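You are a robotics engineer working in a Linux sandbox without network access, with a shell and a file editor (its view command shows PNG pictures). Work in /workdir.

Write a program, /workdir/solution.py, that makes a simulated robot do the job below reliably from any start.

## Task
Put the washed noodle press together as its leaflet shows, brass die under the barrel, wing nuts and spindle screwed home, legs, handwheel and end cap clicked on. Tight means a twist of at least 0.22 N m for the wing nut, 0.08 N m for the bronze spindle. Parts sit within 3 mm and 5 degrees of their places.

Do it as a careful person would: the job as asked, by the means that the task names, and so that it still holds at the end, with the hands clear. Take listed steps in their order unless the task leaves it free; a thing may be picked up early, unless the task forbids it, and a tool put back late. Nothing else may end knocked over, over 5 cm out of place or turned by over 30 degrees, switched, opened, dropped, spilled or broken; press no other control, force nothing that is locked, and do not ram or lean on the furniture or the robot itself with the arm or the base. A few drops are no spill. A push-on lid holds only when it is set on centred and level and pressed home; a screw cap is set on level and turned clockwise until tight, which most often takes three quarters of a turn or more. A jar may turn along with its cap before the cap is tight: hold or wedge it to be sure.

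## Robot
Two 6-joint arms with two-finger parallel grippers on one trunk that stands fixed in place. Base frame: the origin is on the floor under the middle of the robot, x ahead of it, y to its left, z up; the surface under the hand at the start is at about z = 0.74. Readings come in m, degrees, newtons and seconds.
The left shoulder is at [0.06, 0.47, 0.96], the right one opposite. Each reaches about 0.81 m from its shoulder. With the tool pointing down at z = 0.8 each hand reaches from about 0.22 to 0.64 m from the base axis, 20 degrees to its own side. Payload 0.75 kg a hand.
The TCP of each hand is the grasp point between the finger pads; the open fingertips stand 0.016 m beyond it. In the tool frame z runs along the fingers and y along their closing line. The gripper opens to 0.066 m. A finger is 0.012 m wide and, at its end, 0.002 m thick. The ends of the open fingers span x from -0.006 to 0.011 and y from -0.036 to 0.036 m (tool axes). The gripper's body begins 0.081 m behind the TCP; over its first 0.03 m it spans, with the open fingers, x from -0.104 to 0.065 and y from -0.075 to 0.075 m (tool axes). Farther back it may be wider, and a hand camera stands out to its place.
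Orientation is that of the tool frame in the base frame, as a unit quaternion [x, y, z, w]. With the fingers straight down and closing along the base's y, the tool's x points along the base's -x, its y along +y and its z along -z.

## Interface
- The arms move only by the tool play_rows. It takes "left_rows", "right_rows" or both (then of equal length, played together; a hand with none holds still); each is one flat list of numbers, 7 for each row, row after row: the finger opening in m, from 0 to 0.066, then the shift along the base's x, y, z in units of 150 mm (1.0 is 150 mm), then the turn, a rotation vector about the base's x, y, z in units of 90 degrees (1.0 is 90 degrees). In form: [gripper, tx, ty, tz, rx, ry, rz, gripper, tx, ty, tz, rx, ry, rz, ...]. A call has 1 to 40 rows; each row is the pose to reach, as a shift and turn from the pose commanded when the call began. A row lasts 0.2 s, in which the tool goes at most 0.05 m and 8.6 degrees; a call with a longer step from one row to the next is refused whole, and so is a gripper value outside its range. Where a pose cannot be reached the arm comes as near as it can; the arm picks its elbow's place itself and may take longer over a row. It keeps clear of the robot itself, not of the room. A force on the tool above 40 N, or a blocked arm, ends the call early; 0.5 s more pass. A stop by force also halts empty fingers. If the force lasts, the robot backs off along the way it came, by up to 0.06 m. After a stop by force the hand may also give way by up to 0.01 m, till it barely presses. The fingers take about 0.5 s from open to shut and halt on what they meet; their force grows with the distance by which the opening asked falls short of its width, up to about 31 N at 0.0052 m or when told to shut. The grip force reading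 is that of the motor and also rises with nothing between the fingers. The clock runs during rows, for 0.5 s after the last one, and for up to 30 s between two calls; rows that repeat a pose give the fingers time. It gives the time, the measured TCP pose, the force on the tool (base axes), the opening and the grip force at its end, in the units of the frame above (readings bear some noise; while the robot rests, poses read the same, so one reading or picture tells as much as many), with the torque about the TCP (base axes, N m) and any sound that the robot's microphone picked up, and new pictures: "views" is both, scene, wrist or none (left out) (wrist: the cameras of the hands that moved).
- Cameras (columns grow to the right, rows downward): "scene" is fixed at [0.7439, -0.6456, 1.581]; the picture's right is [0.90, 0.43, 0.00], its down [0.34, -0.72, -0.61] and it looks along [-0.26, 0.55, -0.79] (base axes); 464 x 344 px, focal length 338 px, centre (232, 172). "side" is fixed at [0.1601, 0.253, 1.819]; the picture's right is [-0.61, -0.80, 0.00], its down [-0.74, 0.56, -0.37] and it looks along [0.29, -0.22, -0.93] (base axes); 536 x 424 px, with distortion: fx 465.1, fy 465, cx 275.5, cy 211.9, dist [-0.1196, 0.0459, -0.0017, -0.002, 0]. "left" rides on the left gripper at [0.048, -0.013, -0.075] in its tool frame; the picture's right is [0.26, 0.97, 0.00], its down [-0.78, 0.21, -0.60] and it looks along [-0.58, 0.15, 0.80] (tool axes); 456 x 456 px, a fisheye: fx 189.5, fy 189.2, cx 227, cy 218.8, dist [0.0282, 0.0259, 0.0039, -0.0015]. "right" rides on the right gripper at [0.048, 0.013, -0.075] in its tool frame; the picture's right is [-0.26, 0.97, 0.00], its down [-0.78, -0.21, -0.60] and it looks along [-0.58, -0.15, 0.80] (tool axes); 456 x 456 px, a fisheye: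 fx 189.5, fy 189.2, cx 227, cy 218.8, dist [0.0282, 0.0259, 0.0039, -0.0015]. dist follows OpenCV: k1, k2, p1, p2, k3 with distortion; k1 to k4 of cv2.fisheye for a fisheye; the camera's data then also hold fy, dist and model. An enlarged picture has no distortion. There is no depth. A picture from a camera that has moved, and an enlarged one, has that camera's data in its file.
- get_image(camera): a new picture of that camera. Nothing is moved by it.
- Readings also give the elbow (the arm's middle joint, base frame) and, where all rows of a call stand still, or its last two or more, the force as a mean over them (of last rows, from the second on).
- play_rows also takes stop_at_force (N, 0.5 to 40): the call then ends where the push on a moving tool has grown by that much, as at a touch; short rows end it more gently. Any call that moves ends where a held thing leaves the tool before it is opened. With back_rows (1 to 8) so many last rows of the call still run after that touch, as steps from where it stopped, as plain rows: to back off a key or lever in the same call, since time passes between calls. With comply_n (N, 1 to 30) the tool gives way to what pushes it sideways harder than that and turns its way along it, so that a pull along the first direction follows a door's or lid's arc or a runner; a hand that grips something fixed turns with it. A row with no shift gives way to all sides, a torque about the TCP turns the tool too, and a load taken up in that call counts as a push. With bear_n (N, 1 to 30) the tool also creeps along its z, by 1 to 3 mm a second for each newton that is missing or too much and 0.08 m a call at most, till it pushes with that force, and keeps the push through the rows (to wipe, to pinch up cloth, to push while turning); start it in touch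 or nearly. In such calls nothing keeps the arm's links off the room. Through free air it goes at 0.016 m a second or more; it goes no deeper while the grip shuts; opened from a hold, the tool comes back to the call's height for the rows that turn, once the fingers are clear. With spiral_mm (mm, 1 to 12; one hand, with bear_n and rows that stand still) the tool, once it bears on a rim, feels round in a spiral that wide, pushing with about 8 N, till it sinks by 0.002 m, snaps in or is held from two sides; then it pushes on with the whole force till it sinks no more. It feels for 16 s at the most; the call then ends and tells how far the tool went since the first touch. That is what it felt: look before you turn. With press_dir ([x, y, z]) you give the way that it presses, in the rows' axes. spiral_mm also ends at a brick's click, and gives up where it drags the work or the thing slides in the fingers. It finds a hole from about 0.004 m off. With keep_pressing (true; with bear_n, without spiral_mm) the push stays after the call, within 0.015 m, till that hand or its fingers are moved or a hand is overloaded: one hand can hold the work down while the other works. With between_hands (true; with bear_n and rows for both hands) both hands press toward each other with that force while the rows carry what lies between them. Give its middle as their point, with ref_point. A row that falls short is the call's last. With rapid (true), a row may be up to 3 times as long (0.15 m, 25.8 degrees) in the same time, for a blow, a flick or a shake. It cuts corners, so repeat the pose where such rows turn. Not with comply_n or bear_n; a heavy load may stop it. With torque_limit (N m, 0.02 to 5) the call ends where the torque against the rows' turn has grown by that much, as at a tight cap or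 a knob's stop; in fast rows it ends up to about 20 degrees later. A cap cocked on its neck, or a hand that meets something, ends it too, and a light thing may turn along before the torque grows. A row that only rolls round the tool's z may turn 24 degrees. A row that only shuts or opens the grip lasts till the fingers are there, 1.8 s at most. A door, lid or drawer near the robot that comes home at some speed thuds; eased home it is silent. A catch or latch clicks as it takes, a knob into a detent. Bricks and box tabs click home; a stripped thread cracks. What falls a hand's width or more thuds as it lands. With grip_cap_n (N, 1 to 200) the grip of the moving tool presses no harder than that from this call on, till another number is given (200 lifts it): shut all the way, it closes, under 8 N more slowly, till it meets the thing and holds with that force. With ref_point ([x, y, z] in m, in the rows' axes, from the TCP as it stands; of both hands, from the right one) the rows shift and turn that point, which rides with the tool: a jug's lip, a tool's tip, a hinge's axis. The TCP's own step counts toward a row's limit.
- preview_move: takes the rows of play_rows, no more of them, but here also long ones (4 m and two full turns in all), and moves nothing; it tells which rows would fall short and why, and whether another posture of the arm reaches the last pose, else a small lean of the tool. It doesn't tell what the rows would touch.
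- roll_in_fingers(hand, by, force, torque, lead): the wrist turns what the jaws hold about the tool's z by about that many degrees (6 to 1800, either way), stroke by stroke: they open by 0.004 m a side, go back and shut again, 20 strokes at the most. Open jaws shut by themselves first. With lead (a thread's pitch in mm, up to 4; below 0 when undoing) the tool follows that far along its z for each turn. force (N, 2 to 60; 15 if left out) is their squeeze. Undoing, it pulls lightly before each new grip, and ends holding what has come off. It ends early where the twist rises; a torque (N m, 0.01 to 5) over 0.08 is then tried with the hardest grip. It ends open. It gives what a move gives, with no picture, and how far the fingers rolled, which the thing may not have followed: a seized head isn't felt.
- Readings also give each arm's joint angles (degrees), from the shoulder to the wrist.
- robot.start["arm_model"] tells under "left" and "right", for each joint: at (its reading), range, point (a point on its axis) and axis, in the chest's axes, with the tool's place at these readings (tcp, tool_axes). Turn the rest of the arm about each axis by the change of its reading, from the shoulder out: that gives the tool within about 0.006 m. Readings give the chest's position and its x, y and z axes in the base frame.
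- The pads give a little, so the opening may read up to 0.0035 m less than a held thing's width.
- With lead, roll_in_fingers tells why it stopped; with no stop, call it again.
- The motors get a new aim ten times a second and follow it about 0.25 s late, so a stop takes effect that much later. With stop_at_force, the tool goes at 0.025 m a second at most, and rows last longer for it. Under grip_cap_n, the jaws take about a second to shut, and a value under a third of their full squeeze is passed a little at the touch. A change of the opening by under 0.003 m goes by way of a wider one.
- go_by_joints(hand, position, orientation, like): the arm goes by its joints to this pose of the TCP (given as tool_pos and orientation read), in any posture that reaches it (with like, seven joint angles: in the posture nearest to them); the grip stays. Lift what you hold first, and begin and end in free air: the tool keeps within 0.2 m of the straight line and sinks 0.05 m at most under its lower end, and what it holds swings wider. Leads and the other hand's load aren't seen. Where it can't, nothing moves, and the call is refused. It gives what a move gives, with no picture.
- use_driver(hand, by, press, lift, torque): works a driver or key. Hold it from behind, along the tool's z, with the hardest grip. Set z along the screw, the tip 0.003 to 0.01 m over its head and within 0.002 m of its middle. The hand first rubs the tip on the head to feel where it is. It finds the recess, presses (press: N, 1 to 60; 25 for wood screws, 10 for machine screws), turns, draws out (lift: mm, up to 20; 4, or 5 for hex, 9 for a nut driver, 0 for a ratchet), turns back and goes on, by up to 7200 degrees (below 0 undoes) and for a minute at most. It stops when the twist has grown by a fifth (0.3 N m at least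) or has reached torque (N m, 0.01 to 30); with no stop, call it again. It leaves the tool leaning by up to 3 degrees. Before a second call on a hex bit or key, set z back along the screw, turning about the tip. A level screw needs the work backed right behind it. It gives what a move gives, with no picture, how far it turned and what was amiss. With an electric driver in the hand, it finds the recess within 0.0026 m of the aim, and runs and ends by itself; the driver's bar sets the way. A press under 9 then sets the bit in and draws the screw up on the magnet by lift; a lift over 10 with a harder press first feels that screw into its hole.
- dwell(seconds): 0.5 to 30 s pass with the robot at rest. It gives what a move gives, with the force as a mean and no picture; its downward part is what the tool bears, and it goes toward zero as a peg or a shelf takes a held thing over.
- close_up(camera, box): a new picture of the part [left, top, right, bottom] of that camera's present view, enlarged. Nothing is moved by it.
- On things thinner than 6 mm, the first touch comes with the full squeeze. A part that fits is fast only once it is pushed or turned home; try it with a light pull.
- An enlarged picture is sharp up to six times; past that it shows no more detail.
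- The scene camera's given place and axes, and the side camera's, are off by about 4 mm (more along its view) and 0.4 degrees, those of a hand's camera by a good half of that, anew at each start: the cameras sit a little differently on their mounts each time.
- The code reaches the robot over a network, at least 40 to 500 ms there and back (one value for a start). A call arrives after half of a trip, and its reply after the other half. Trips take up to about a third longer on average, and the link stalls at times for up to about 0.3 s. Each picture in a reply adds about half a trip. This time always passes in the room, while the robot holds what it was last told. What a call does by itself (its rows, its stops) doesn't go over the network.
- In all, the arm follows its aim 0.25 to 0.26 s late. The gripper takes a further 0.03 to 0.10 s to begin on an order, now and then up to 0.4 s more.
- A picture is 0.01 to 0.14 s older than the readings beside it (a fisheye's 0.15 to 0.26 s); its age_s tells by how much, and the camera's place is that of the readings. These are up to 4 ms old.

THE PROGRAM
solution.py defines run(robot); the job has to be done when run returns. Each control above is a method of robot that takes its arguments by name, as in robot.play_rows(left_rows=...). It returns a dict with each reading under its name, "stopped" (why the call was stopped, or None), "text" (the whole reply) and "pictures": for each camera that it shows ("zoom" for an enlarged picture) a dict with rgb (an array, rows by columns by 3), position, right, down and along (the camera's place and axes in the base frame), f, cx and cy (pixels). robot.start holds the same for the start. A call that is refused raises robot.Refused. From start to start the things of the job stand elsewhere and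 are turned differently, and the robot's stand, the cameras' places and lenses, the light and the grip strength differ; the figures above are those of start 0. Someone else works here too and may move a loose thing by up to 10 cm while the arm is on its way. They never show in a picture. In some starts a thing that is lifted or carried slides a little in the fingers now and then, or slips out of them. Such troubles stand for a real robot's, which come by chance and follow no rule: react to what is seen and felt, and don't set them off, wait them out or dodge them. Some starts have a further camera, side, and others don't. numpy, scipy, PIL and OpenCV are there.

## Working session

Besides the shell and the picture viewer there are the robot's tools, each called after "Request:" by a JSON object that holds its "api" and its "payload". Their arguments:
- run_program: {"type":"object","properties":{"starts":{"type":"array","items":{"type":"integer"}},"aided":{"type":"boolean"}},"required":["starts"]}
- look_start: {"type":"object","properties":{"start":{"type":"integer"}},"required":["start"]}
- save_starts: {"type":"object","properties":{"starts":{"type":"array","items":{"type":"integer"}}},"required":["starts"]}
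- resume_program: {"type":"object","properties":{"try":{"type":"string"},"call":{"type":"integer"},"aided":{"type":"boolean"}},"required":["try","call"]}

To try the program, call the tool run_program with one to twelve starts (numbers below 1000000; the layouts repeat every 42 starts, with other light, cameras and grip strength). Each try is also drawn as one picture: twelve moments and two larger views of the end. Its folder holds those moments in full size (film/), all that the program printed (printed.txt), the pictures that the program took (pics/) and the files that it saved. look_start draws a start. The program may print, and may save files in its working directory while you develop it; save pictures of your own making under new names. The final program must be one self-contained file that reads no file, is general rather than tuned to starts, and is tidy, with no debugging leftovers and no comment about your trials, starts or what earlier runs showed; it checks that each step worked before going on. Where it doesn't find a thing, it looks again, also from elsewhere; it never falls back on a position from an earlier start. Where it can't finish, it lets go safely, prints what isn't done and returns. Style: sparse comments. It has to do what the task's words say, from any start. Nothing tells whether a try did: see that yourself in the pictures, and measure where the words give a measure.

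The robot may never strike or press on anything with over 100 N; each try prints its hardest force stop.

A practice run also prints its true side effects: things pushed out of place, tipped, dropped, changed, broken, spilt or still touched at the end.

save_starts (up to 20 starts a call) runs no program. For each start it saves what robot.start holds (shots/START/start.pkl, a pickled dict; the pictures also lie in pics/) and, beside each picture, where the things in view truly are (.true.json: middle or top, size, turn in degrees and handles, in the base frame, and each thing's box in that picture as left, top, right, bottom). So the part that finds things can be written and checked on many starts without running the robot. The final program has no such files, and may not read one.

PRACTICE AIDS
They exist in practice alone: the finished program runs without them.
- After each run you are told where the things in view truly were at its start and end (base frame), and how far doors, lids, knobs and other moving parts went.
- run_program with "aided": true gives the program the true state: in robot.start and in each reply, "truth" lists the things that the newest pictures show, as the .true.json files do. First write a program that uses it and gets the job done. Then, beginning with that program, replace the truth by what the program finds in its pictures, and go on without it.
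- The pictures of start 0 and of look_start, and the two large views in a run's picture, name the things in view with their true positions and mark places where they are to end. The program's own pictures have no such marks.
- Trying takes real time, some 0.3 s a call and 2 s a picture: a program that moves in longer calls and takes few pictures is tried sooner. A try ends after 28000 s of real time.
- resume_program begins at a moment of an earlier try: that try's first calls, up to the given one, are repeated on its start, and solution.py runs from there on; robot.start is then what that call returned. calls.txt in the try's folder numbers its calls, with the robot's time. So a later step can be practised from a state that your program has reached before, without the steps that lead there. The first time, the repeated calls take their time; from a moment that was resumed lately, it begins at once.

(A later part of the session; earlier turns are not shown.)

```bash
cd /workdir; cat src/b_parts.py; cat src/c_vision.py
```

```text
PEGS = [(80 * a, 36 * b) for a in (-1, 1) for b in (-1, 1)]
AXIS_Y, POST_X, RING_X, RING_Y = 30, 58, 40, -55


def make_shapes():
    base = Shape().slab(0, 16, 105, 85, rims="").slab(0.6, 15.9, 104.4, 84.4, 2, rims="b")
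    for s in (-1, 1):
        base.line((-102, s * 84.4, 15.7), (102, s * 84.4, 15.7)).line((s * 104.4, -82, 15.7), (s * 104.4, 82, 15.7))
        base.round(16, 21, 26.45, bore=22.8, at=(s * RING_X, RING_Y))
    base.solids = base.solids[2:] + [(np.zeros(2), 0.001, 0.0156, np.array([0.1043, 0.0843]), True, np.zeros((0, 3)))]
    base.round(16, 20.1, 37.75, bore=34.5, at=(0, AXIS_Y))
    for x, y in PEGS:
        base.round(16, 30.4, 4.95, at=(x, y + AXIS_Y)).round(30.4, 32, 4.95, 3.6, at=(x, y + AXIS_Y), rims="t")

    table = Shape().slab(0, 8, 95, 50, 8, [(x, y, 5.55) for x, y in PEGS] + [(0, 0, 17.9)]).round(8, 18, 25.15, bore=22.85)
    nut = Shape().round(0, 10, 9, bore=4.55)
    for s in (-1, 1):
        at = (s * POST_X, 0)
        table.round(8, 108, 6.45, at=at).round(108, 132.8, 3.95, at=at).round(132.8, 134, 3.95, 2.8, at=at, rims="t")
        nut.slab(3.2, 18.4, 5.5, 1.7, at=(s * 13.2, 0), spacing=1.1)
        for a in (-1, 1):
            nut.line((s * 18.6, a * 1.6, 4), (s * 18.6, a * 1.6, 17.5), 12).line((s * 7.8, a * 1.6, 11), (s * 7.8, a * 1.6, 17.5), 6)

    return {
        "base": base,
        "leg": Shape().round(0, 60, 10.9).round(60, 69.3, 4.95).round(69.3, 71, 4.95, 3.2, rims="t").arc(17, 10.9),
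        "dish": Shape().round(0, 9, 32.5, 35.6, 30.5, rims="b", bores="").round(9, 18, 35.6, 38.8, 33.5, rims="", bores="")
        .round(18, 27.6, 38.8, 42, 36.6, rims="t", bores="").round(0, 3, 31, rims="", flank=False).arc(3.2, 30.3),
        "table": table,
        "seal": Shape().round(0.4, 4.7, 29.35, bore=25.9),
        "stand": Shape().round(0, 10, 28.7, rims="b").round(10, 12.8, 24.3, rims="t", flank=False),
        "die": Shape().round(0, 16.8, 22).round(16.8, 18, 22, 20.8, rims="", flank=False),
        "barrel": Shape().round(0, 70, 29.15, bore=26.5),
        "piston": Shape().round(0, 14, 25.35).round(14, 74.2, 8.95).round(74.2, 76, 7.5, rims="", flank=False),
        "lid": Shape().round(7, 16, 29.1, bore=9.8).round(0, 7, 25.3, bore=9.8, rims="b", bores="b"),
        "yoke": Shape().slab(0, 14, 75, 18, 11, [(-POST_X, 0, 4.4), (POST_X, 0, 4.4), (0, 0, 6.45)], spacing=2),
        "nut": nut,
        "spindle": Shape().round(0, 34, 5.85).round(34, 48, 14.8).round(48, 75.5, 4.95).round(75.5, 77, 3.8, rims="", flank=False),
        "wheel": Shape().round(0, 10, 41.5, bore=32.7).round(0, 17, 13.9, bore=5.4),
        "cap": Shape().round(0, 14.3, 10.95).round(14.3, 19.6, 10.95, 6.6, rims="t"),
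        "holder": Shape().slab(0, 5, 25, 25).round(5, 25, 12, bore=7),
    }


SHAPES = make_shapes()


# ---------------------------------------------------------------- arm kinematics

UPPER_ARM, FOREARM, WRIST = 0.3059, 0.3, 0.1998
TOOL_AXES = np.array([[0, 0, 1.0], [0, 1, 0], [-1, 0, 0]])
DOWN = np.diag([-1.0, 1, -1])


def about(axis, angle):
    """Turns about one axis, for any array of angles."""
    angle = np.asarray(angle, float)
    R = np.zeros(angle.shape + (3, 3))
    i, j = (axis + 1) % 3, (axis + 2) % 3
    R[..., axis, axis] = 1
    R[..., i, i] = R[..., j, j] = np.cos(angle)
    R[..., j, i] = np.sin(angle)
    R[..., i, j] = -np.sin(angle)
    return R


def tool_turn(azimuth, tilt, roll=0.0):
    """The tool pointing down, then leaning so that the fingers point out along azimuth."""
    return about(2, azimuth) @ about(1, -np.asarray(tilt)) @ DOWN @ about(2, roll)


def joints_for(shoulder, T):
    """Waist, shoulder, elbow, forearm roll, wrist bend and wrist roll for any array of tool poses."""
    w = T[..., :3, 3] - WRIST * T[..., :3, 2] - shoulder
    d = np.linalg.norm(w, axis=-1)
    waist = np.arctan2(w[..., 1], w[..., 0])
    lift = np.arccos(np.clip((UPPER_ARM ** 2 + d * d - FOREARM ** 2) / (2 * UPPER_ARM * d), -1, 1))
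    elbow = np.arccos(np.clip((d * d - UPPER_ARM ** 2 - FOREARM ** 2) / (2 * UPPER_ARM * FOREARM), -1, 1))
    pitch = -np.arcsin(w[..., 2] / d) - lift
    M = np.swapaxes(about(2, waist) @ about(1, pitch + elbow), -1, -2) @ T[..., :3, :3] @ TOOL_AXES.T
    bend = np.arccos(np.clip(M[..., 0, 0], -1, 1))
    return np.stack([waist, pitch, elbow, np.arctan2(M[..., 1, 0], -M[..., 2, 0]), bend,
                     np.arctan2(M[..., 0, 1], M[..., 0, 2])], -1)


def forward(shoulder, q):
    """The tool pose, and each joint's point and axis, for any array of joint angles."""
    R, p, points, axes = np.eye(3), np.zeros(q.shape[:-1] + (3,)) + shoulder, [], []
    for j, (axis, length) in enumerate(zip((2, 1, 1, 0, 1, 0), (0, UPPER_ARM, FOREARM, 0, 0, WRIST))):
        R = R @ about(axis, q[..., j])
        points.append(p)
        axes.append(R[..., axis])
        p = p + length * R[..., 0]
    T = np.zeros(q.shape[:-1] + (4, 4))
    T[..., :3, :3], T[..., :3, 3], T[..., 3, 3] = R @ TOOL_AXES, p, 1
    return T, np.array(points), np.array(axes)


def reach_margin(q):
    """How far joint angles lie inside the arm's limits, in metres at the wrist (a degree counts as 3 mm)."""
    stretch = np.sqrt(UPPER_ARM ** 2 + FOREARM ** 2 + 2 * UPPER_ARM * FOREARM * np.cos(np.maximum(q[..., 2], 0)))
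    q = q / DEG
    turns = np.min([-9.8 - q[..., 1], (q[..., 4] - 8) / 2, 124 - q[..., 4], 110 - np.abs(q[..., 3]),
                    172 - np.abs(q[..., 5]), 160 - q[..., 2]], 0)
    return np.minimum(0.603 - stretch, turns * 3 * MM)


# ---------------------------------------------------------------- the gripper's shape

FINGER = [(16, -2, 7, 2.5), (0, -7.7, 10.4, 10), (-16, -13.5, 14, 17), (-35, -20, 18, 24), (-58, -26, 24, 26)]
FINGER_OUTLINE = [((-1.9, 0, 16.4), (-25.7, 6.6, -50)), ((6.9, 3.9, 17.2), (18, 24.6, -35)), ((0, 0, 16.4), (5.5, 0, 16.3))]
BODY = [((-14, 26), (-75, 75), (-100, -81)), ((-22, 26), (-72, 72), (-120, -100)), ((-34, 22), (-28, 28), (-145, -95)),
        ((-104, -56), (-22, 22), (-140, -84)), ((-60, -30), (-11, 11), (-138, -110)), ((-30, 30), (-32, 32), (-225, -145))]
CAMERA_BOX = {"left": ((34, 66), (-30, 4), (-104, -76)), "right": ((34, 66), (-4, 30), (-104, -76))}


def boxes(rows):
    shape = Shape()
    for (x0, x1), (y0, y1), (z0, z1) in rows:
        shape.slab(z0, z1, (x1 - x0) / 2, (y1 - y0) / 2, at=((x0 + x1) / 2, (y0 + y1) / 2), rims="")
    return shape


def finger_at(z):
    table = np.array(FINGER[::-1], float)
    return [np.interp(z, table[:, 0], table[:, k]) for k in (1, 2, 3)]


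def finger_shape(side):
    cuts = [16, 11, 6, 0, -7, -15, -25, -36, -48, -62, -81]
    rows = []
    for z1, z0 in zip(cuts, cuts[1:]):
        x0, x1, thick = finger_at(max((z0 + z1) / 2, -58))
        rows.append(((x0, x1), sorted((0, side * thick)), (z0, z1)))
    return boxes(rows)


FINGER_SHAPES = {side: finger_shape(side) for side in (-1, 1)}
BODY_SHAPE = boxes(BODY)


def hand_bodies(T, width, grow):
    fingers = [(shape, T @ frame((0, side * width / 2, 0)), grow) for side, shape in FINGER_SHAPES.items()]
    return fingers + [(BODY_SHAPE, T, grow)]


LIMB = Shape().round(-40, 340, 52, rims="", flank=False)


def arm_bodies(shoulder, q):
    T, points, _ = forward(shoulder, q)
    bodies = hand_bodies(T, 0.066, 0.02)
    for a, b in ((points[1], points[2]), (points[2], points[3]), (points[1], points[1] - UP * 0.3 + 1e-3)):
        turn = unit(np.cross(UP, b - a)) * np.arccos(unit(b - a)[2])
        bodies.append((LIMB, frame(a, rot(turn)), 0.01))
    return bodies


def skin(rows, spacing):
    """Points on the faces of boxes given in mm."""
    points = []
    for box in rows:
        axes = [np.linspace(lo, hi, int((hi - lo) / spacing) + 2) for lo, hi in box]
        block = np.stack(np.meshgrid(*axes, indexing="ij"), -1)
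        inner = np.zeros(block.shape[:3], bool)
        inner[1:-1, 1:-1, 1:-1] = True
        points.append(block[~inner])
    return np.vstack(points) * MM


def finger_skin():
    points = []
    for z in np.r_[16, 12, 7, np.arange(0, -81, -8)]:
        x0, x1, thick = finger_at(z)
        points += [(x, y, z) for x in np.linspace(x0, x1, int((x1 - x0) / 9) + 2) for y in np.linspace(0, thick, int(thick / 12) + 2)]
    return np.array(points) * MM


FINGER_SKIN = finger_skin()
BODY_SKINS = {hand: skin(BODY + [CAMERA_BOX[hand]], 13) for hand in HANDS}


def hand_skin(hand, width):
    """Points on the hand; how much nearer than the rest each may come to things; and which lie on the pads."""
    finger = FINGER_SKIN + [0, width / 2, 0]
    P = np.vstack([finger, finger * [1, -1, 1], BODY_SKINS[hand]])
    pads = (np.abs(np.abs(P[:, 1]) - width / 2) < 1e-6) & (np.arange(len(P)) < 2 * len(finger))
    return P, np.interp(P[:, 2], [-0.03, 0.016], [0, 7 * MM]), pads
# ---------------------------------------------------------------- pictures and edge fitting

class View:
    """A picture with its lens and the best known pose of its camera."""

    def __init__(self, picture):
        self.rgb = np.ascontiguousarray(picture["rgb"])
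        self.size = np.array(self.rgb.shape[1::-1])
        self.focal = np.array([picture["f"], picture.get("fy", picture["f"])], float)
        self.centre = np.array([picture["cx"], picture["cy"]], float) - PIXEL_MIDDLE
        self.model, self.dist = picture.get("model"), picture.get("dist")
        axes = np.array([picture["right"], picture["down"], picture["along"]], float).T
        self.given = frame(picture["position"], Rotation.from_matrix(axes).as_matrix())
        self.pose = self.given.copy()
        self.blockers = []
        self._slopes = None

    @property
    def eye(self):
        return self.pose[:3, 3]

    def lens(self, Q):
        z = Q[..., 2:]
        if self.model == "fisheye":
            r = np.linalg.norm(Q[..., :2], axis=-1, keepdims=True) + 1e-12
            t = np.arctan2(r, z)
            k, s = self.dist, t * t
            uv = Q[..., :2] * (t * (1 + s * (k[0] + s * (k[1] + s * (k[2] + s * k[3])))) / r)
        else:
            uv = Q[..., :2] / np.maximum(z, 1e-4)
            if self.model == "radial":
                k1, k2, p1, p2, k3 = self.dist
                u, v = np.clip(uv[..., 0], -1.3, 1.3), np.clip(uv[..., 1], -1.3, 1.3)
                s = u * u + v * v
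                g = 1 + s * (k1 + s * (k2 + s * k3))
                uv = np.stack([u * g + 2 * p1 * u * v + p2 * (s + 2 * u * u), v * g + p1 * (s + 2 * v * v) + 2 * p2 * u * v], -1)
        return uv * self.focal + self.centre

    def project(self, P):
        return self.lens((np.asarray(P) - self.eye) @ self.pose[:3, :3])

    def inside(self, uv, margin=3):
        ok = np.all((uv > margin) & (uv < self.size - 1 - margin), -1)
        if self.model == "fisheye":
            ok &= np.linalg.norm(uv - self.centre, axis=-1) < 0.47 * self.size[0] - margin
        return ok

    @property
    def slopes(self):
        if self._slopes is None:
            image = cv2.GaussianBlur(np.sqrt(self.rgb.astype(np.float32) + 20) * 20, (0, 0), 0.8)
            self._slopes = [cv2.Sobel(image, cv2.CV_32F, 1 - k, k, ksize=3, scale=1 / 8) for k in (0, 1)]
        return self._slopes

    def strength(self, uv, normal):
        """Colour change across the normal at pixels uv (N, K, 2), damped where the change runs another way."""
        uv = uv.astype(np.float32)
        gx, gy = (cv2.remap(g, uv, None, cv2.INTER_LINEAR) for g in self.slopes)
        nx, ny = (normal[:, k, None, None].astype(np.float32) for k in (0, 1))
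        across, along = ((gx * nx + gy * ny) ** 2).mean(-1), ((gy * nx - gx * ny) ** 2).mean(-1)
        return np.sqrt(across) * (across / (across + along + 0.05)) ** 2

    def colours(self, P):
        uv = self.project(P).astype(np.float32)
        return cv2.remap(self.rgb, uv.reshape(1, -1, 2), None, cv2.INTER_LINEAR)[0].astype(float)

    def hidden(self, P, others):
        """Which points lie behind the given (shape, pose, margin) bodies or behind the robot."""
        hidden = np.zeros(len(P), bool)
        ray = self.eye - P
        length_sq = (ray ** 2).sum(1) + 1e-12
        for shape, T, grow in list(others) + self.blockers:
            to = apply(T, shape.middle) - P
            near = to - ray * np.clip((to * ray).sum(1) / length_sq, 0, 1)[:, None]
            test = np.nonzero(~hidden & ((near ** 2).sum(1) < (shape.radius + grow) ** 2))[0]
            if len(test):
                back = inv(T)
                hidden[test] = shape.hides(apply(back, P[test]), apply(back, self.eye), grow)
        return hidden

    def visible_edges(self, shape, T, others=()):
        P, D = shape.edges(apply(inv(T), self.eye))
        P, D = apply(T, P), D @ T[:3, :3].T
        keep = self.inside(self.project(P))
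        P, D = P[keep], D[keep]
        keep = ~self.hidden(P, [(shape, T, -0.12 * MM), *others])
        return P[keep], D[keep]


class Edges:
    """Model edge points of one view, with the picture's edges found along their normals."""

    PEAKS = 6

    def __init__(self, view, P, D):
        self.view, self.P = view, P
        self.uv = view.project(P)
        jac = np.stack([view.project(P + e * 1e-5) - self.uv for e in np.eye(3)], -1) / 1e-5
        self.tangent = unit(np.einsum("nij,nj->ni", jac, D))
        self.normal = self.tangent[:, ::-1] * [1, -1]
        self.pull = np.einsum("ni,nij->nj", self.normal, jac)

    def jacobian(self, pivot):
        return np.c_[self.pull, np.cross(self.P - pivot, self.pull)]

    def search(self, reach):
        steps = np.arange(-reach - 1, reach + 2.0)
        line = self.uv[:, None] + steps[None, :, None] * self.normal[:, None]
        g = sum(self.view.strength(line + k * self.tangent[:, None], self.normal) for k in (-1.5, 0, 1.5)) / 3
        a, b, c = g[:, :-2], g[:, 1:-1], g[:, 2:]
        peak = (b >= a) & (b > c) & self.view.inside(line[:, 1:-1], 1)
        worth = np.where(peak, b * b / (b * b + 2.0 ** 2) * (0.6 + 0.4 * b / (b + 10)), 0)
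        where = steps[1:-1] + 0.5 * (a - c) / np.minimum(a - 2 * b + c, -1e-6) * peak
        order = np.argsort(-worth, 1)[:, :self.PEAKS + reach // 4]
        return np.take_along_axis(where, order, 1), np.take_along_axis(worth, order, 1)


def solve_edges(J, where, worth, start, reach, rng):
    """The change x, in units of its prior's spread, that lays the model edges (moving by J x) on found ones."""
    size = J.shape[1]
    per_point = min(1.0, 120 / len(J))

    def merit(x, width):
        miss = (where - (J @ x)[:, None]) / width
        return (worth * np.exp(-0.5 * miss * miss)).max(1).sum() * per_point - 0.25 * np.sum((x + start) ** 2)

    def settle(x, widths):
        for width in widths:
            w = worth * np.exp(-0.5 * ((where - (J @ x)[:, None]) / width) ** 2)
            total = w.sum(1)
            aim = (w * where).sum(1) / (total + 1e-9)
            weight = total / (total + 0.15) * worth.max(1) * per_point / max(width, 1.0) ** 2
            H = (J.T * weight) @ J + np.eye(size)
            x = np.linalg.solve(H, J.T @ (weight * aim) - start)
        return x, H

    seeds = [np.zeros(size)]
    if reach > 6:
        cells = np.arange(-reach - 2, reach + 3)
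        rows = np.arange(len(J))[::max(1, len(J) // 200)]
        cloud = rng.normal(size=(1200, size)) * rng.uniform(0.2, 1.4, (1200, 1)) - start
        for width in np.geomspace(reach / 6, 1.3, 4):
            table = (worth[rows, None] * np.exp(-0.5 * ((where[rows, None] - cells[:, None]) / width) ** 2)).max(2)
            table = (table - 0.7 * table.mean(1, keepdims=True)).astype(np.float32)
            index = np.clip(np.rint(cloud @ J[rows].T).astype(int) + reach + 2, 0, len(cells) - 1)
            score = table[np.arange(len(rows)), index].mean(1) * 120 - 0.25 * ((cloud + start) ** 2).sum(1)
            best = cloud[np.argsort(-score)[:24]]
            step = np.linalg.cholesky(np.linalg.inv(J[rows].T @ J[rows] / len(rows) / width ** 2 + 4 * np.eye(size)))
            jitter = rng.normal(size=(600, size)) @ step.T * rng.uniform(0.1, 0.9, (600, 1))
            cloud = np.vstack([best, np.repeat(best, 25, 0) + jitter])
        seeds += list(best[:12:3])
    tries = [settle(x, (2.0, 1.5, 1.2, 1.0, 0.8, 0.8)) for x in seeds]
    x, H = max(tries, key=lambda t: merit(t[0], 0.9))
    miss = np.abs(where - (J @ x)[:, None])
    return x, H, float((worth * (miss < 1.3)).max(1).mean())


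class Fit:
    """A fitted pose, its covariance as shift and turn about pivot, and how well the edges agreed."""

    def __init__(self, pose, cov=None, pivot=None, quality=0.0, count=0):
        self.pose, self.cov, self.pivot, self.quality, self.count = pose, cov, pivot, quality, count


def fit_pose(T, spread, pivot, edges_at, sign, rounds=3, most=40):
    """Refines T within spread (6 x n) about pivot; edges_at(T) gives the Edges that move with it, or against it."""
    rng = np.random.default_rng(1)
    x, fit = np.zeros(spread.shape[1]), Fit(T)
    for k in range(rounds):
        groups = [e for e in edges_at(fit.pose) if len(e.P)]
        if sum(len(e.P) for e in groups) < 12:
            return Fit(T)
        J = sign * np.vstack([e.jacobian(pivot + spread[:3] @ x) for e in groups]) @ spread
        reach = int(np.clip(2.5 * np.percentile(np.linalg.norm(J, axis=1), 80), 4, most))
        reach = min(reach, (most, 9, 4)[min(k, 2)])
        found = [e.search(reach) for e in groups]
        step, H, quality = solve_edges(J, np.vstack([f[0] for f in found]), np.vstack([f[1] for f in found]), x, reach, rng)
        x = x + step
        fit = Fit(nudged(T, spread @ x, pivot), spread @ np.linalg.inv(H) @ spread.T, pivot, quality, len(J))
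    return fit


def thinned(P, D, most):
    keep = np.linspace(0, len(P) - 1, most).astype(int) if len(P) > most else slice(None)
    return P[keep], D[keep]


def fit_body(views, shape, T, spread, others=(), **options):
    def edges_at(pose):
        return [Edges(v, *evenly(v, *v.visible_edges(shape, pose, others), 260)) for v in views]

    return fit_pose(T, spread, apply(T, shape.middle), edges_at, 1, **options)


def spread_of(shift, turn):
    """Columns of independent errors: shift in mm and turn in degrees, each one number or three."""
    S = np.diag(np.r_[np.broadcast_to(shift, 3) * MM, np.broadcast_to(turn, 3) * DEG])
    return S[:, np.diag(S) > 0]


def fit_camera(views, bodies, T, spread, extra=(), **options):
    """Refines the pose T that the views' cameras ride on, from the edges of known (shape, pose) bodies."""
    mounts = [inv(T) @ v.pose for v in views]
    riders = [[(s, inv(T) @ pose, grow) for s, pose, grow in v.blockers] for v in views]

    def carry(pose):
        for v, mount, rider in zip(views, mounts, riders):
            v.pose, v.blockers = pose @ mount, [(s, pose @ local, grow) for s, local, grow in rider]

    def edges_at(pose):
        carry(pose)
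        groups = []
        for v in views:
            seen = [v.visible_edges(s, at, [(o, p, -0.12 * MM) for o, p in bodies if p is not at] + list(extra)) for s, at in bodies]
            groups.append(Edges(v, *evenly(v, np.vstack([p for p, _ in seen]), np.vstack([d for _, d in seen]), 500)))
        return groups

    fit = fit_pose(T, spread, T[:3, 3], edges_at, -1, **options)
    carry(fit.pose)
    return fit


def evenly(view, P, D, most):
    """Edge points thinned so that none crowd in the picture."""
    if len(P):
        cell = np.floor(view.project(P) / 4).astype(int)
        keep = np.sort(np.unique(cell[:, 0] * 4096 + cell[:, 1], return_index=True)[1])
        P, D = P[keep], D[keep]
    return thinned(P, D, most)
```

```bash
cd /workdir; cat src/e_search.py
```

```text
# ---------------------------------------------------------------- finding the parts

# Brightness, red against green and blue against green, as logarithms relative to the bench:
# the dull and the glossy look of each paint, and the spread about them.
PAINTS = {
    "white": ((0.15, 0.22, -0.14), (0.6, 0.25, -0.15), (0.3, 0.12, 0.11)),
    "grey": ((-0.1, 0.17, -0.1), (0.45, 0.24, -0.14), (0.35, 0.1, 0.09)),
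    "black": ((-1.3, 0.18, -0.06), (-0.5, 0.2, -0.08), (0.4, 0.14, 0.11)),
    "brass": ((-0.4, 0.38, -0.95), (0.1, 0.28, -0.55), (0.45, 0.17, 0.22)),
    "bronze": ((-0.9, 0.5, -0.55), (0.1, 0.45, -0.65), (0.5, 0.22, 0.3)),
    "orange": ((-0.25, 0.65, -0.6), (0.05, 0.45, -0.47), (0.4, 0.18, 0.16)),
    "green": ((-0.55, -0.22, -0.31), (-0.1, 0.02, -0.16), (0.35, 0.12, 0.08)),
    "blue": ((-0.3, -0.36, 0.36), (0.05, -0.06, 0.14), (0.3, 0.15, 0.09)),
    "red": ((-0.8, 1.5, -0.27), (0.0, 0.58, -0.11), (0.5, 0.25, 0.16)),
    "mirror": ((-0.6, -0.07, 0.05), (-0.1, 0.15, -0.07), (0.4, 0.15, 0.11)),
    "bench": ((-0.6, -0.06, 0.05), (0.2, 0.09, -0.05), (0.2, 0.1, 0.075)),
    "steel": ((-1.0, 0.15, -0.05), (0.4, 0.2, -0.11), (0.4, 0.12, 0.1)),
}


class Kind:
    """A sort of part: its shape, paint, how many there are, and after what turn it looks the same."""

    def __init__(self, name, shape, paint, count=1, period=0.0, rests=0.0):
        self.name, self.shape, self.paint, self.count = name, SHAPES[shape], paint, count
        self.period, self.rests = period * DEG, BENCH + rests
        low, high = self.shape.low, self.shape.high
        P = np.random.default_rng(0).uniform(low - [0.012, 0.012, 0], high + [0.012, 0.012, 0], (9000, 3))
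        d = self.shape.distance(P)
        self.inner, self.outer = P[d < max(d.min() / 2, -2 * MM)][:40], P[(d > 4 * MM) & (d < 10 * MM)][:160]
        self.size = float(max(high[:2]))
        self.large = self.size > 0.06


KINDS = {k.name: k for k in (
    Kind("base", "base", "green", period=360), Kind("table", "table", "grey", period=180),
    Kind("yoke", "yoke", "green", period=180), Kind("handwheel", "wheel", "red"), Kind("dish", "dish", "white"),
    Kind("seal", "seal", "orange", rests=0.01), Kind("lid", "lid", "blue"), Kind("barrel", "barrel", "mirror"),
    Kind("piston", "piston", "white"), Kind("brass die", "die", "brass"), Kind("black die", "die", "black"),
    Kind("white die", "die", "white"), Kind("spindle", "spindle", "bronze"), Kind("holder", "holder", "white", period=90),
    Kind("leg", "leg", "mirror", 4), Kind("end cap", "cap", "black"), Kind("wing nut", "nut", "steel", 2, period=180))}

WORK_AREA = np.array([[0.27, -0.45], [0.75, 0.53]])


def grid(xs, ys, z):
    return np.stack(np.broadcast_arrays(xs[:, None], ys[None], z), -1)


def bench_colour(view):
    P = grid(np.arange(*WORK_AREA[:, 0], 0.006), np.arange(*WORK_AREA[:, 1], 0.006), BENCH).reshape(-1, 3)
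    P = P[view.inside(view.project(P))]
    c = view.colours(P) if len(P) else np.zeros((0, 3))
    c = c[(c[:, 2] > 1.12 * c[:, 0] + 4) & (c[:, 2] > 0.9 * c[:, 1])]
    return np.median(c, 0).astype(np.float32) if len(c) > 20 else None


def tones_of(rgb, bench):
    f = np.log((rgb.astype(np.float32) + 12) / (bench + 12))
    return np.stack([f.mean(-1), f[..., 0] - f[..., 1], f[..., 2] - f[..., 1]], -1)


def paint_match(tones, paint):
    dull, glossy, spread = np.array(PAINTS[paint], np.float32)
    d, run = (tones - dull) / spread, (glossy - dull) / spread
    d -= np.clip(d @ run / (run @ run), 0, 1)[..., None] * run
    return np.exp(-0.5 * np.minimum(np.einsum("...i,...i", d, d), 6) ** 2)


class Sheet:
    """What one camera sees, laid flat on the bench at a pixel to the millimetre."""

    CORNER, SIZE, WAYS = np.array([0.16, -0.58]), (720, 1240), 8

    def __init__(self, views):
        self.eye = views[0].eye.copy()
        self.weight = np.zeros(self.SIZE, np.float32)
        self.tones = np.zeros(self.SIZE + (3,), np.float16)
        self.lines = np.zeros((self.WAYS,) + self.SIZE, np.int8)
        self.painted = None
        for view in views:
            self.add(view)
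        self.bands = np.array([cv2.blur(cv2.dilate(line.astype(np.int16), np.ones((7, 7))), (5, 5)) for line in self.lines], np.int8)

    def add(self, view):
        P = grid(*(self.CORNER[k] + (np.arange(0, self.SIZE[k], 4) + 1.5) * MM for k in (0, 1)), BENCH)
        uv = view.project(P)
        seen, bench = view.inside(uv), bench_colour(view)
        seen[seen] = ~view.hidden(P[seen], [])
        if seen.sum() < 50 or bench is None:
            return
        du, dv = np.gradient(uv, axis=(0, 1))
        sharp = np.sqrt(np.abs(du[..., 0] * dv[..., 1] - du[..., 1] * dv[..., 0])) / 4
        rows, cols = np.nonzero(seen)
        part = np.s_[rows.min():rows.max() + 1, cols.min():cols.max() + 1]
        area = tuple(slice(s.start * 4, s.stop * 4) for s in part)

        def fine(a):
            return cv2.resize(a[part].astype(np.float32), None, fx=4, fy=4)

        weight = fine(np.minimum(sharp, 1 + sharp / 20)) * (fine(seen) > 0.99)
        rgb = cv2.remap(view.rgb, fine(uv), None, cv2.INTER_LINEAR, borderMode=cv2.BORDER_REPLICATE)
        tones = tones_of(rgb, bench)
        image = cv2.GaussianBlur(tones * np.float32([1, 0.6, 0.6]), (0, 0), 0.7)
        gx, gy = (cv2.Sobel(image, cv2.CV_32F, k, 1 - k, ksize=3, scale=1 / 8) for k in (0, 1))
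        xx, xy, yy = ((a * b).sum(-1) for a, b in ((gx, gx), (gx, gy), (gy, gy)))
        total = xx + yy + 1e-9
        level = total / (total + (0.04 * np.clip(weight, 0.4, 1)) ** 2)
        better = weight > self.weight[area]
        for k in range(self.WAYS):
            c, s = np.cos(k * np.pi / self.WAYS), np.sin(k * np.pi / self.WAYS)
            line = (level * ((c * c * yy - 2 * c * s * xy + s * s * xx) / total) ** 4).astype(np.float32)
            line = cv2.dilate(line, np.ones((2, 2))) - cv2.GaussianBlur(line, (0, 0), 5)
            self.lines[k][area][better] = (line[better] * 120).astype(np.int8)
        self.tones[area][better], self.weight[area][better] = tones[better], weight[better]

    def cast(self, P):
        """Where points fall on the sheet, and how far that moves when they do."""
        gain = (self.eye[2] - BENCH) / np.maximum(self.eye[2] - P[..., 2:], 0.01)
        return (self.eye[:2] + (P[..., :2] - self.eye[:2]) * gain - self.CORNER) / MM, gain / MM

    def cover(self, shape, T):
        """Takes what a known thing hides out of the search."""
        a = np.arange(24) * np.pi / 12
        for at, z0, z1, half, boxy, _ in shape.solids:
            ring = np.c_[np.cos(a), np.sin(a)]
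            ring = at + (np.sign(ring + 1e-6) if boxy else ring) * (half + 2.5 * MM)
            P = apply(T, np.vstack([np.c_[ring, 0 * a + z] for z in (z0, z1 + 2 * MM)]))
            cv2.fillConvexPoly(self.weight, cv2.convexHull(np.clip(self.cast(P)[0][:, ::-1], -4e3, 4e3).astype(np.int32)), 0)

    def paint(self, paint):
        if self.painted is None or self.painted[0] != paint:
            half = paint_match(self.tones[::2, ::2].astype(np.float32), paint)
            self.painted = paint, cv2.resize(half, None, fx=2, fy=2)
        return self.painted[1]

    def cells(self, P, moves):
        at, gain = self.cast(P)
        at = (at.astype(np.float32) + 0.5 + gain.astype(np.float32) * moves[:, None].astype(np.float32)).astype(np.int32)
        return np.clip(at[..., 0], 0, self.SIZE[0] - 1) * self.SIZE[1] + np.clip(at[..., 1], 0, self.SIZE[1] - 1)

    def mean(self, values, cells, offset=0):
        w = self.weight.ravel()[cells]
        known = w > 0
        return (values.ravel()[cells + offset] * known).sum(1) / np.maximum(known.sum(1), 0.6 * cells.shape[1] + 1e-6), w.mean(1)

    def score(self, kind, T, moves, rough=False):
        """How well the part at T, moved by each of moves, agrees with the sheet; and how well that is seen."""
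        shape, paint, eye = kind.shape, self.paint(kind.paint), apply(inv(T), self.eye)
        inner, weight = self.mean(paint, self.cells(apply(T, kind.inner), moves))
        beside = ~shape.hides(kind.outer + 0.3 * unit(kind.outer - eye), eye, 3 * MM)
        outer = self.mean(paint, self.cells(apply(T, kind.outer[beside][:30]), moves))[0] if beside.any() else 0
        P, D = thinned(*shape.edges(eye), 150)
        keep = ~shape.hides(P, eye, -0.12 * MM)
        P, D = thinned(apply(T, P[keep]), D[keep] @ T[:3, :3].T, 90 if kind.large else 60)
        run = self.cast(P + D * MM)[0] - self.cast(P)[0]
        way = np.rint(np.arctan2(run[:, 1], run[:, 0]) * self.WAYS / np.pi).astype(int) % self.WAYS
        edges = self.mean(self.bands if rough else self.lines, self.cells(P, moves), way * self.weight.size)[0] / 120
        return edges + 0.5 * inner - (0.35 * outer if kind.paint != "mirror" else 0), weight


def weighed(scores, weights):
    """The cameras' common verdict; glare in one of them does not outvote a clear view."""
    scores, weights = np.array(scores), np.array(weights) ** 2
    mean = (scores * weights).sum(0) / np.maximum(weights.sum(0), 0.1)
    return np.maximum(mean, (scores * (weights > 0.2)).max(0) - 0.1)


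def scan(sheets, kind, area):
    """The places in the area where the part might stand, best first."""
    large = kind.large
    step = 5 * MM if large else 2 * MM
    xs, ys = (np.arange(*area[:, k], step) for k in (0, 1))
    places = grid(xs, ys, 0.0)[..., :2]
    turns = np.arange(0, min(kind.period, np.pi), (6 if large else 30) * DEG) if kind.period else [0.0]
    scores, weights = np.zeros((2, len(sheets), len(turns), len(xs), len(ys)), np.float32)
    for n, sheet in enumerate(sheets):
        span = int(max((0.35 if large else 0.22) * (sheet.eye[2] - BENCH), 0.05) / step)
        for i, j in itertools.product(range(0, len(xs), span), range(0, len(ys), span)):
            tile = places[i:i + span, j:j + span]
            centre = tile.mean((0, 1))
            moves = (tile - centre).reshape(-1, 2)
            cells = sheet.cells(apply(flat(*centre, kind.rests), kind.inner[:10] * [0.3 if large else 1, 0.3 if large else 1, 1]), moves)
            match, weight = sheet.mean(sheet.paint(kind.paint), cells)
            weights[n, :, i:i + span, j:j + span] = weight.reshape(tile.shape[:2])
            rows, cols = np.nonzero(match.reshape(tile.shape[:2]) > 0.25)
            for k, turn in enumerate(turns if len(rows) else []):
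                moves = tile[rows, cols] - centre
                scores[n, k, i + rows, j + cols] = sheet.score(kind, flat(*centre, kind.rests, turn), moves, large)[0]
        for k in range(0 if large else len(turns)):
            scores[n, k] = cv2.dilate(scores[n, k], np.ones((3, 3)))
    total = weighed(scores, weights)
    best, found = cv2.GaussianBlur(total.max(0), (3, 3), 0.6), []
    for _ in range(kind.count + (2 if large else 3)):
        i, j = np.unravel_index(best.argmax(), best.shape)
        if best[i, j] > 0.12:
            found.append(flat(*places[i, j], kind.rests, turns[total[:, i, j].argmax()]))
        best[np.linalg.norm(places - places[i, j], axis=-1) < max(0.012, 0.3 * kind.size)] = 0
    return found


def sharpen(sheets, kind, T):
    """The best pose near T, and its score."""
    large = kind.large
    steps = np.arange(-8, 8.1, 1.33) if large else np.arange(-5, 5.1)
    moves = grid(steps * MM, steps * MM, 0.0)[..., :2].reshape(-1, 2)
    turns = np.arange(-6, 6.1, 1.5) if large else np.arange(-24, 25, 8) if kind.period else np.zeros(1)
    scores, weights, poses = [], [], []
    for sheet in sheets:
        tries = [sheet.score(kind, spin(T, turn * DEG), moves) for turn in turns]
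        k, n = np.unravel_index(np.argmax([score for score, _ in tries]), (len(turns), len(moves)))
        scores.append(tries[k][0][n])
        weights.append(tries[k][1][n])
        poses.append([*moves[n], turns[k] * DEG])
    x, y, turn = np.average(poses, 0, np.array(weights) ** 2 * np.maximum(scores, 0.01) ** 4 + 1e-12)
    return float(weighed(scores, weights)), spin(shifted(T, [x, y, 0]), turn)


def search(sheets, kind, area=WORK_AREA):
    """Scores and poses of the likeliest places of the part, best first."""
    starts = scan(sheets, kind, area)
    if kind.period > np.pi:
        starts = [spin(T, k * np.pi) for T in starts[:3] for k in range(2)]
    return sorted((sharpen(sheets, kind, T) for T in starts), key=lambda found: -found[0])
```

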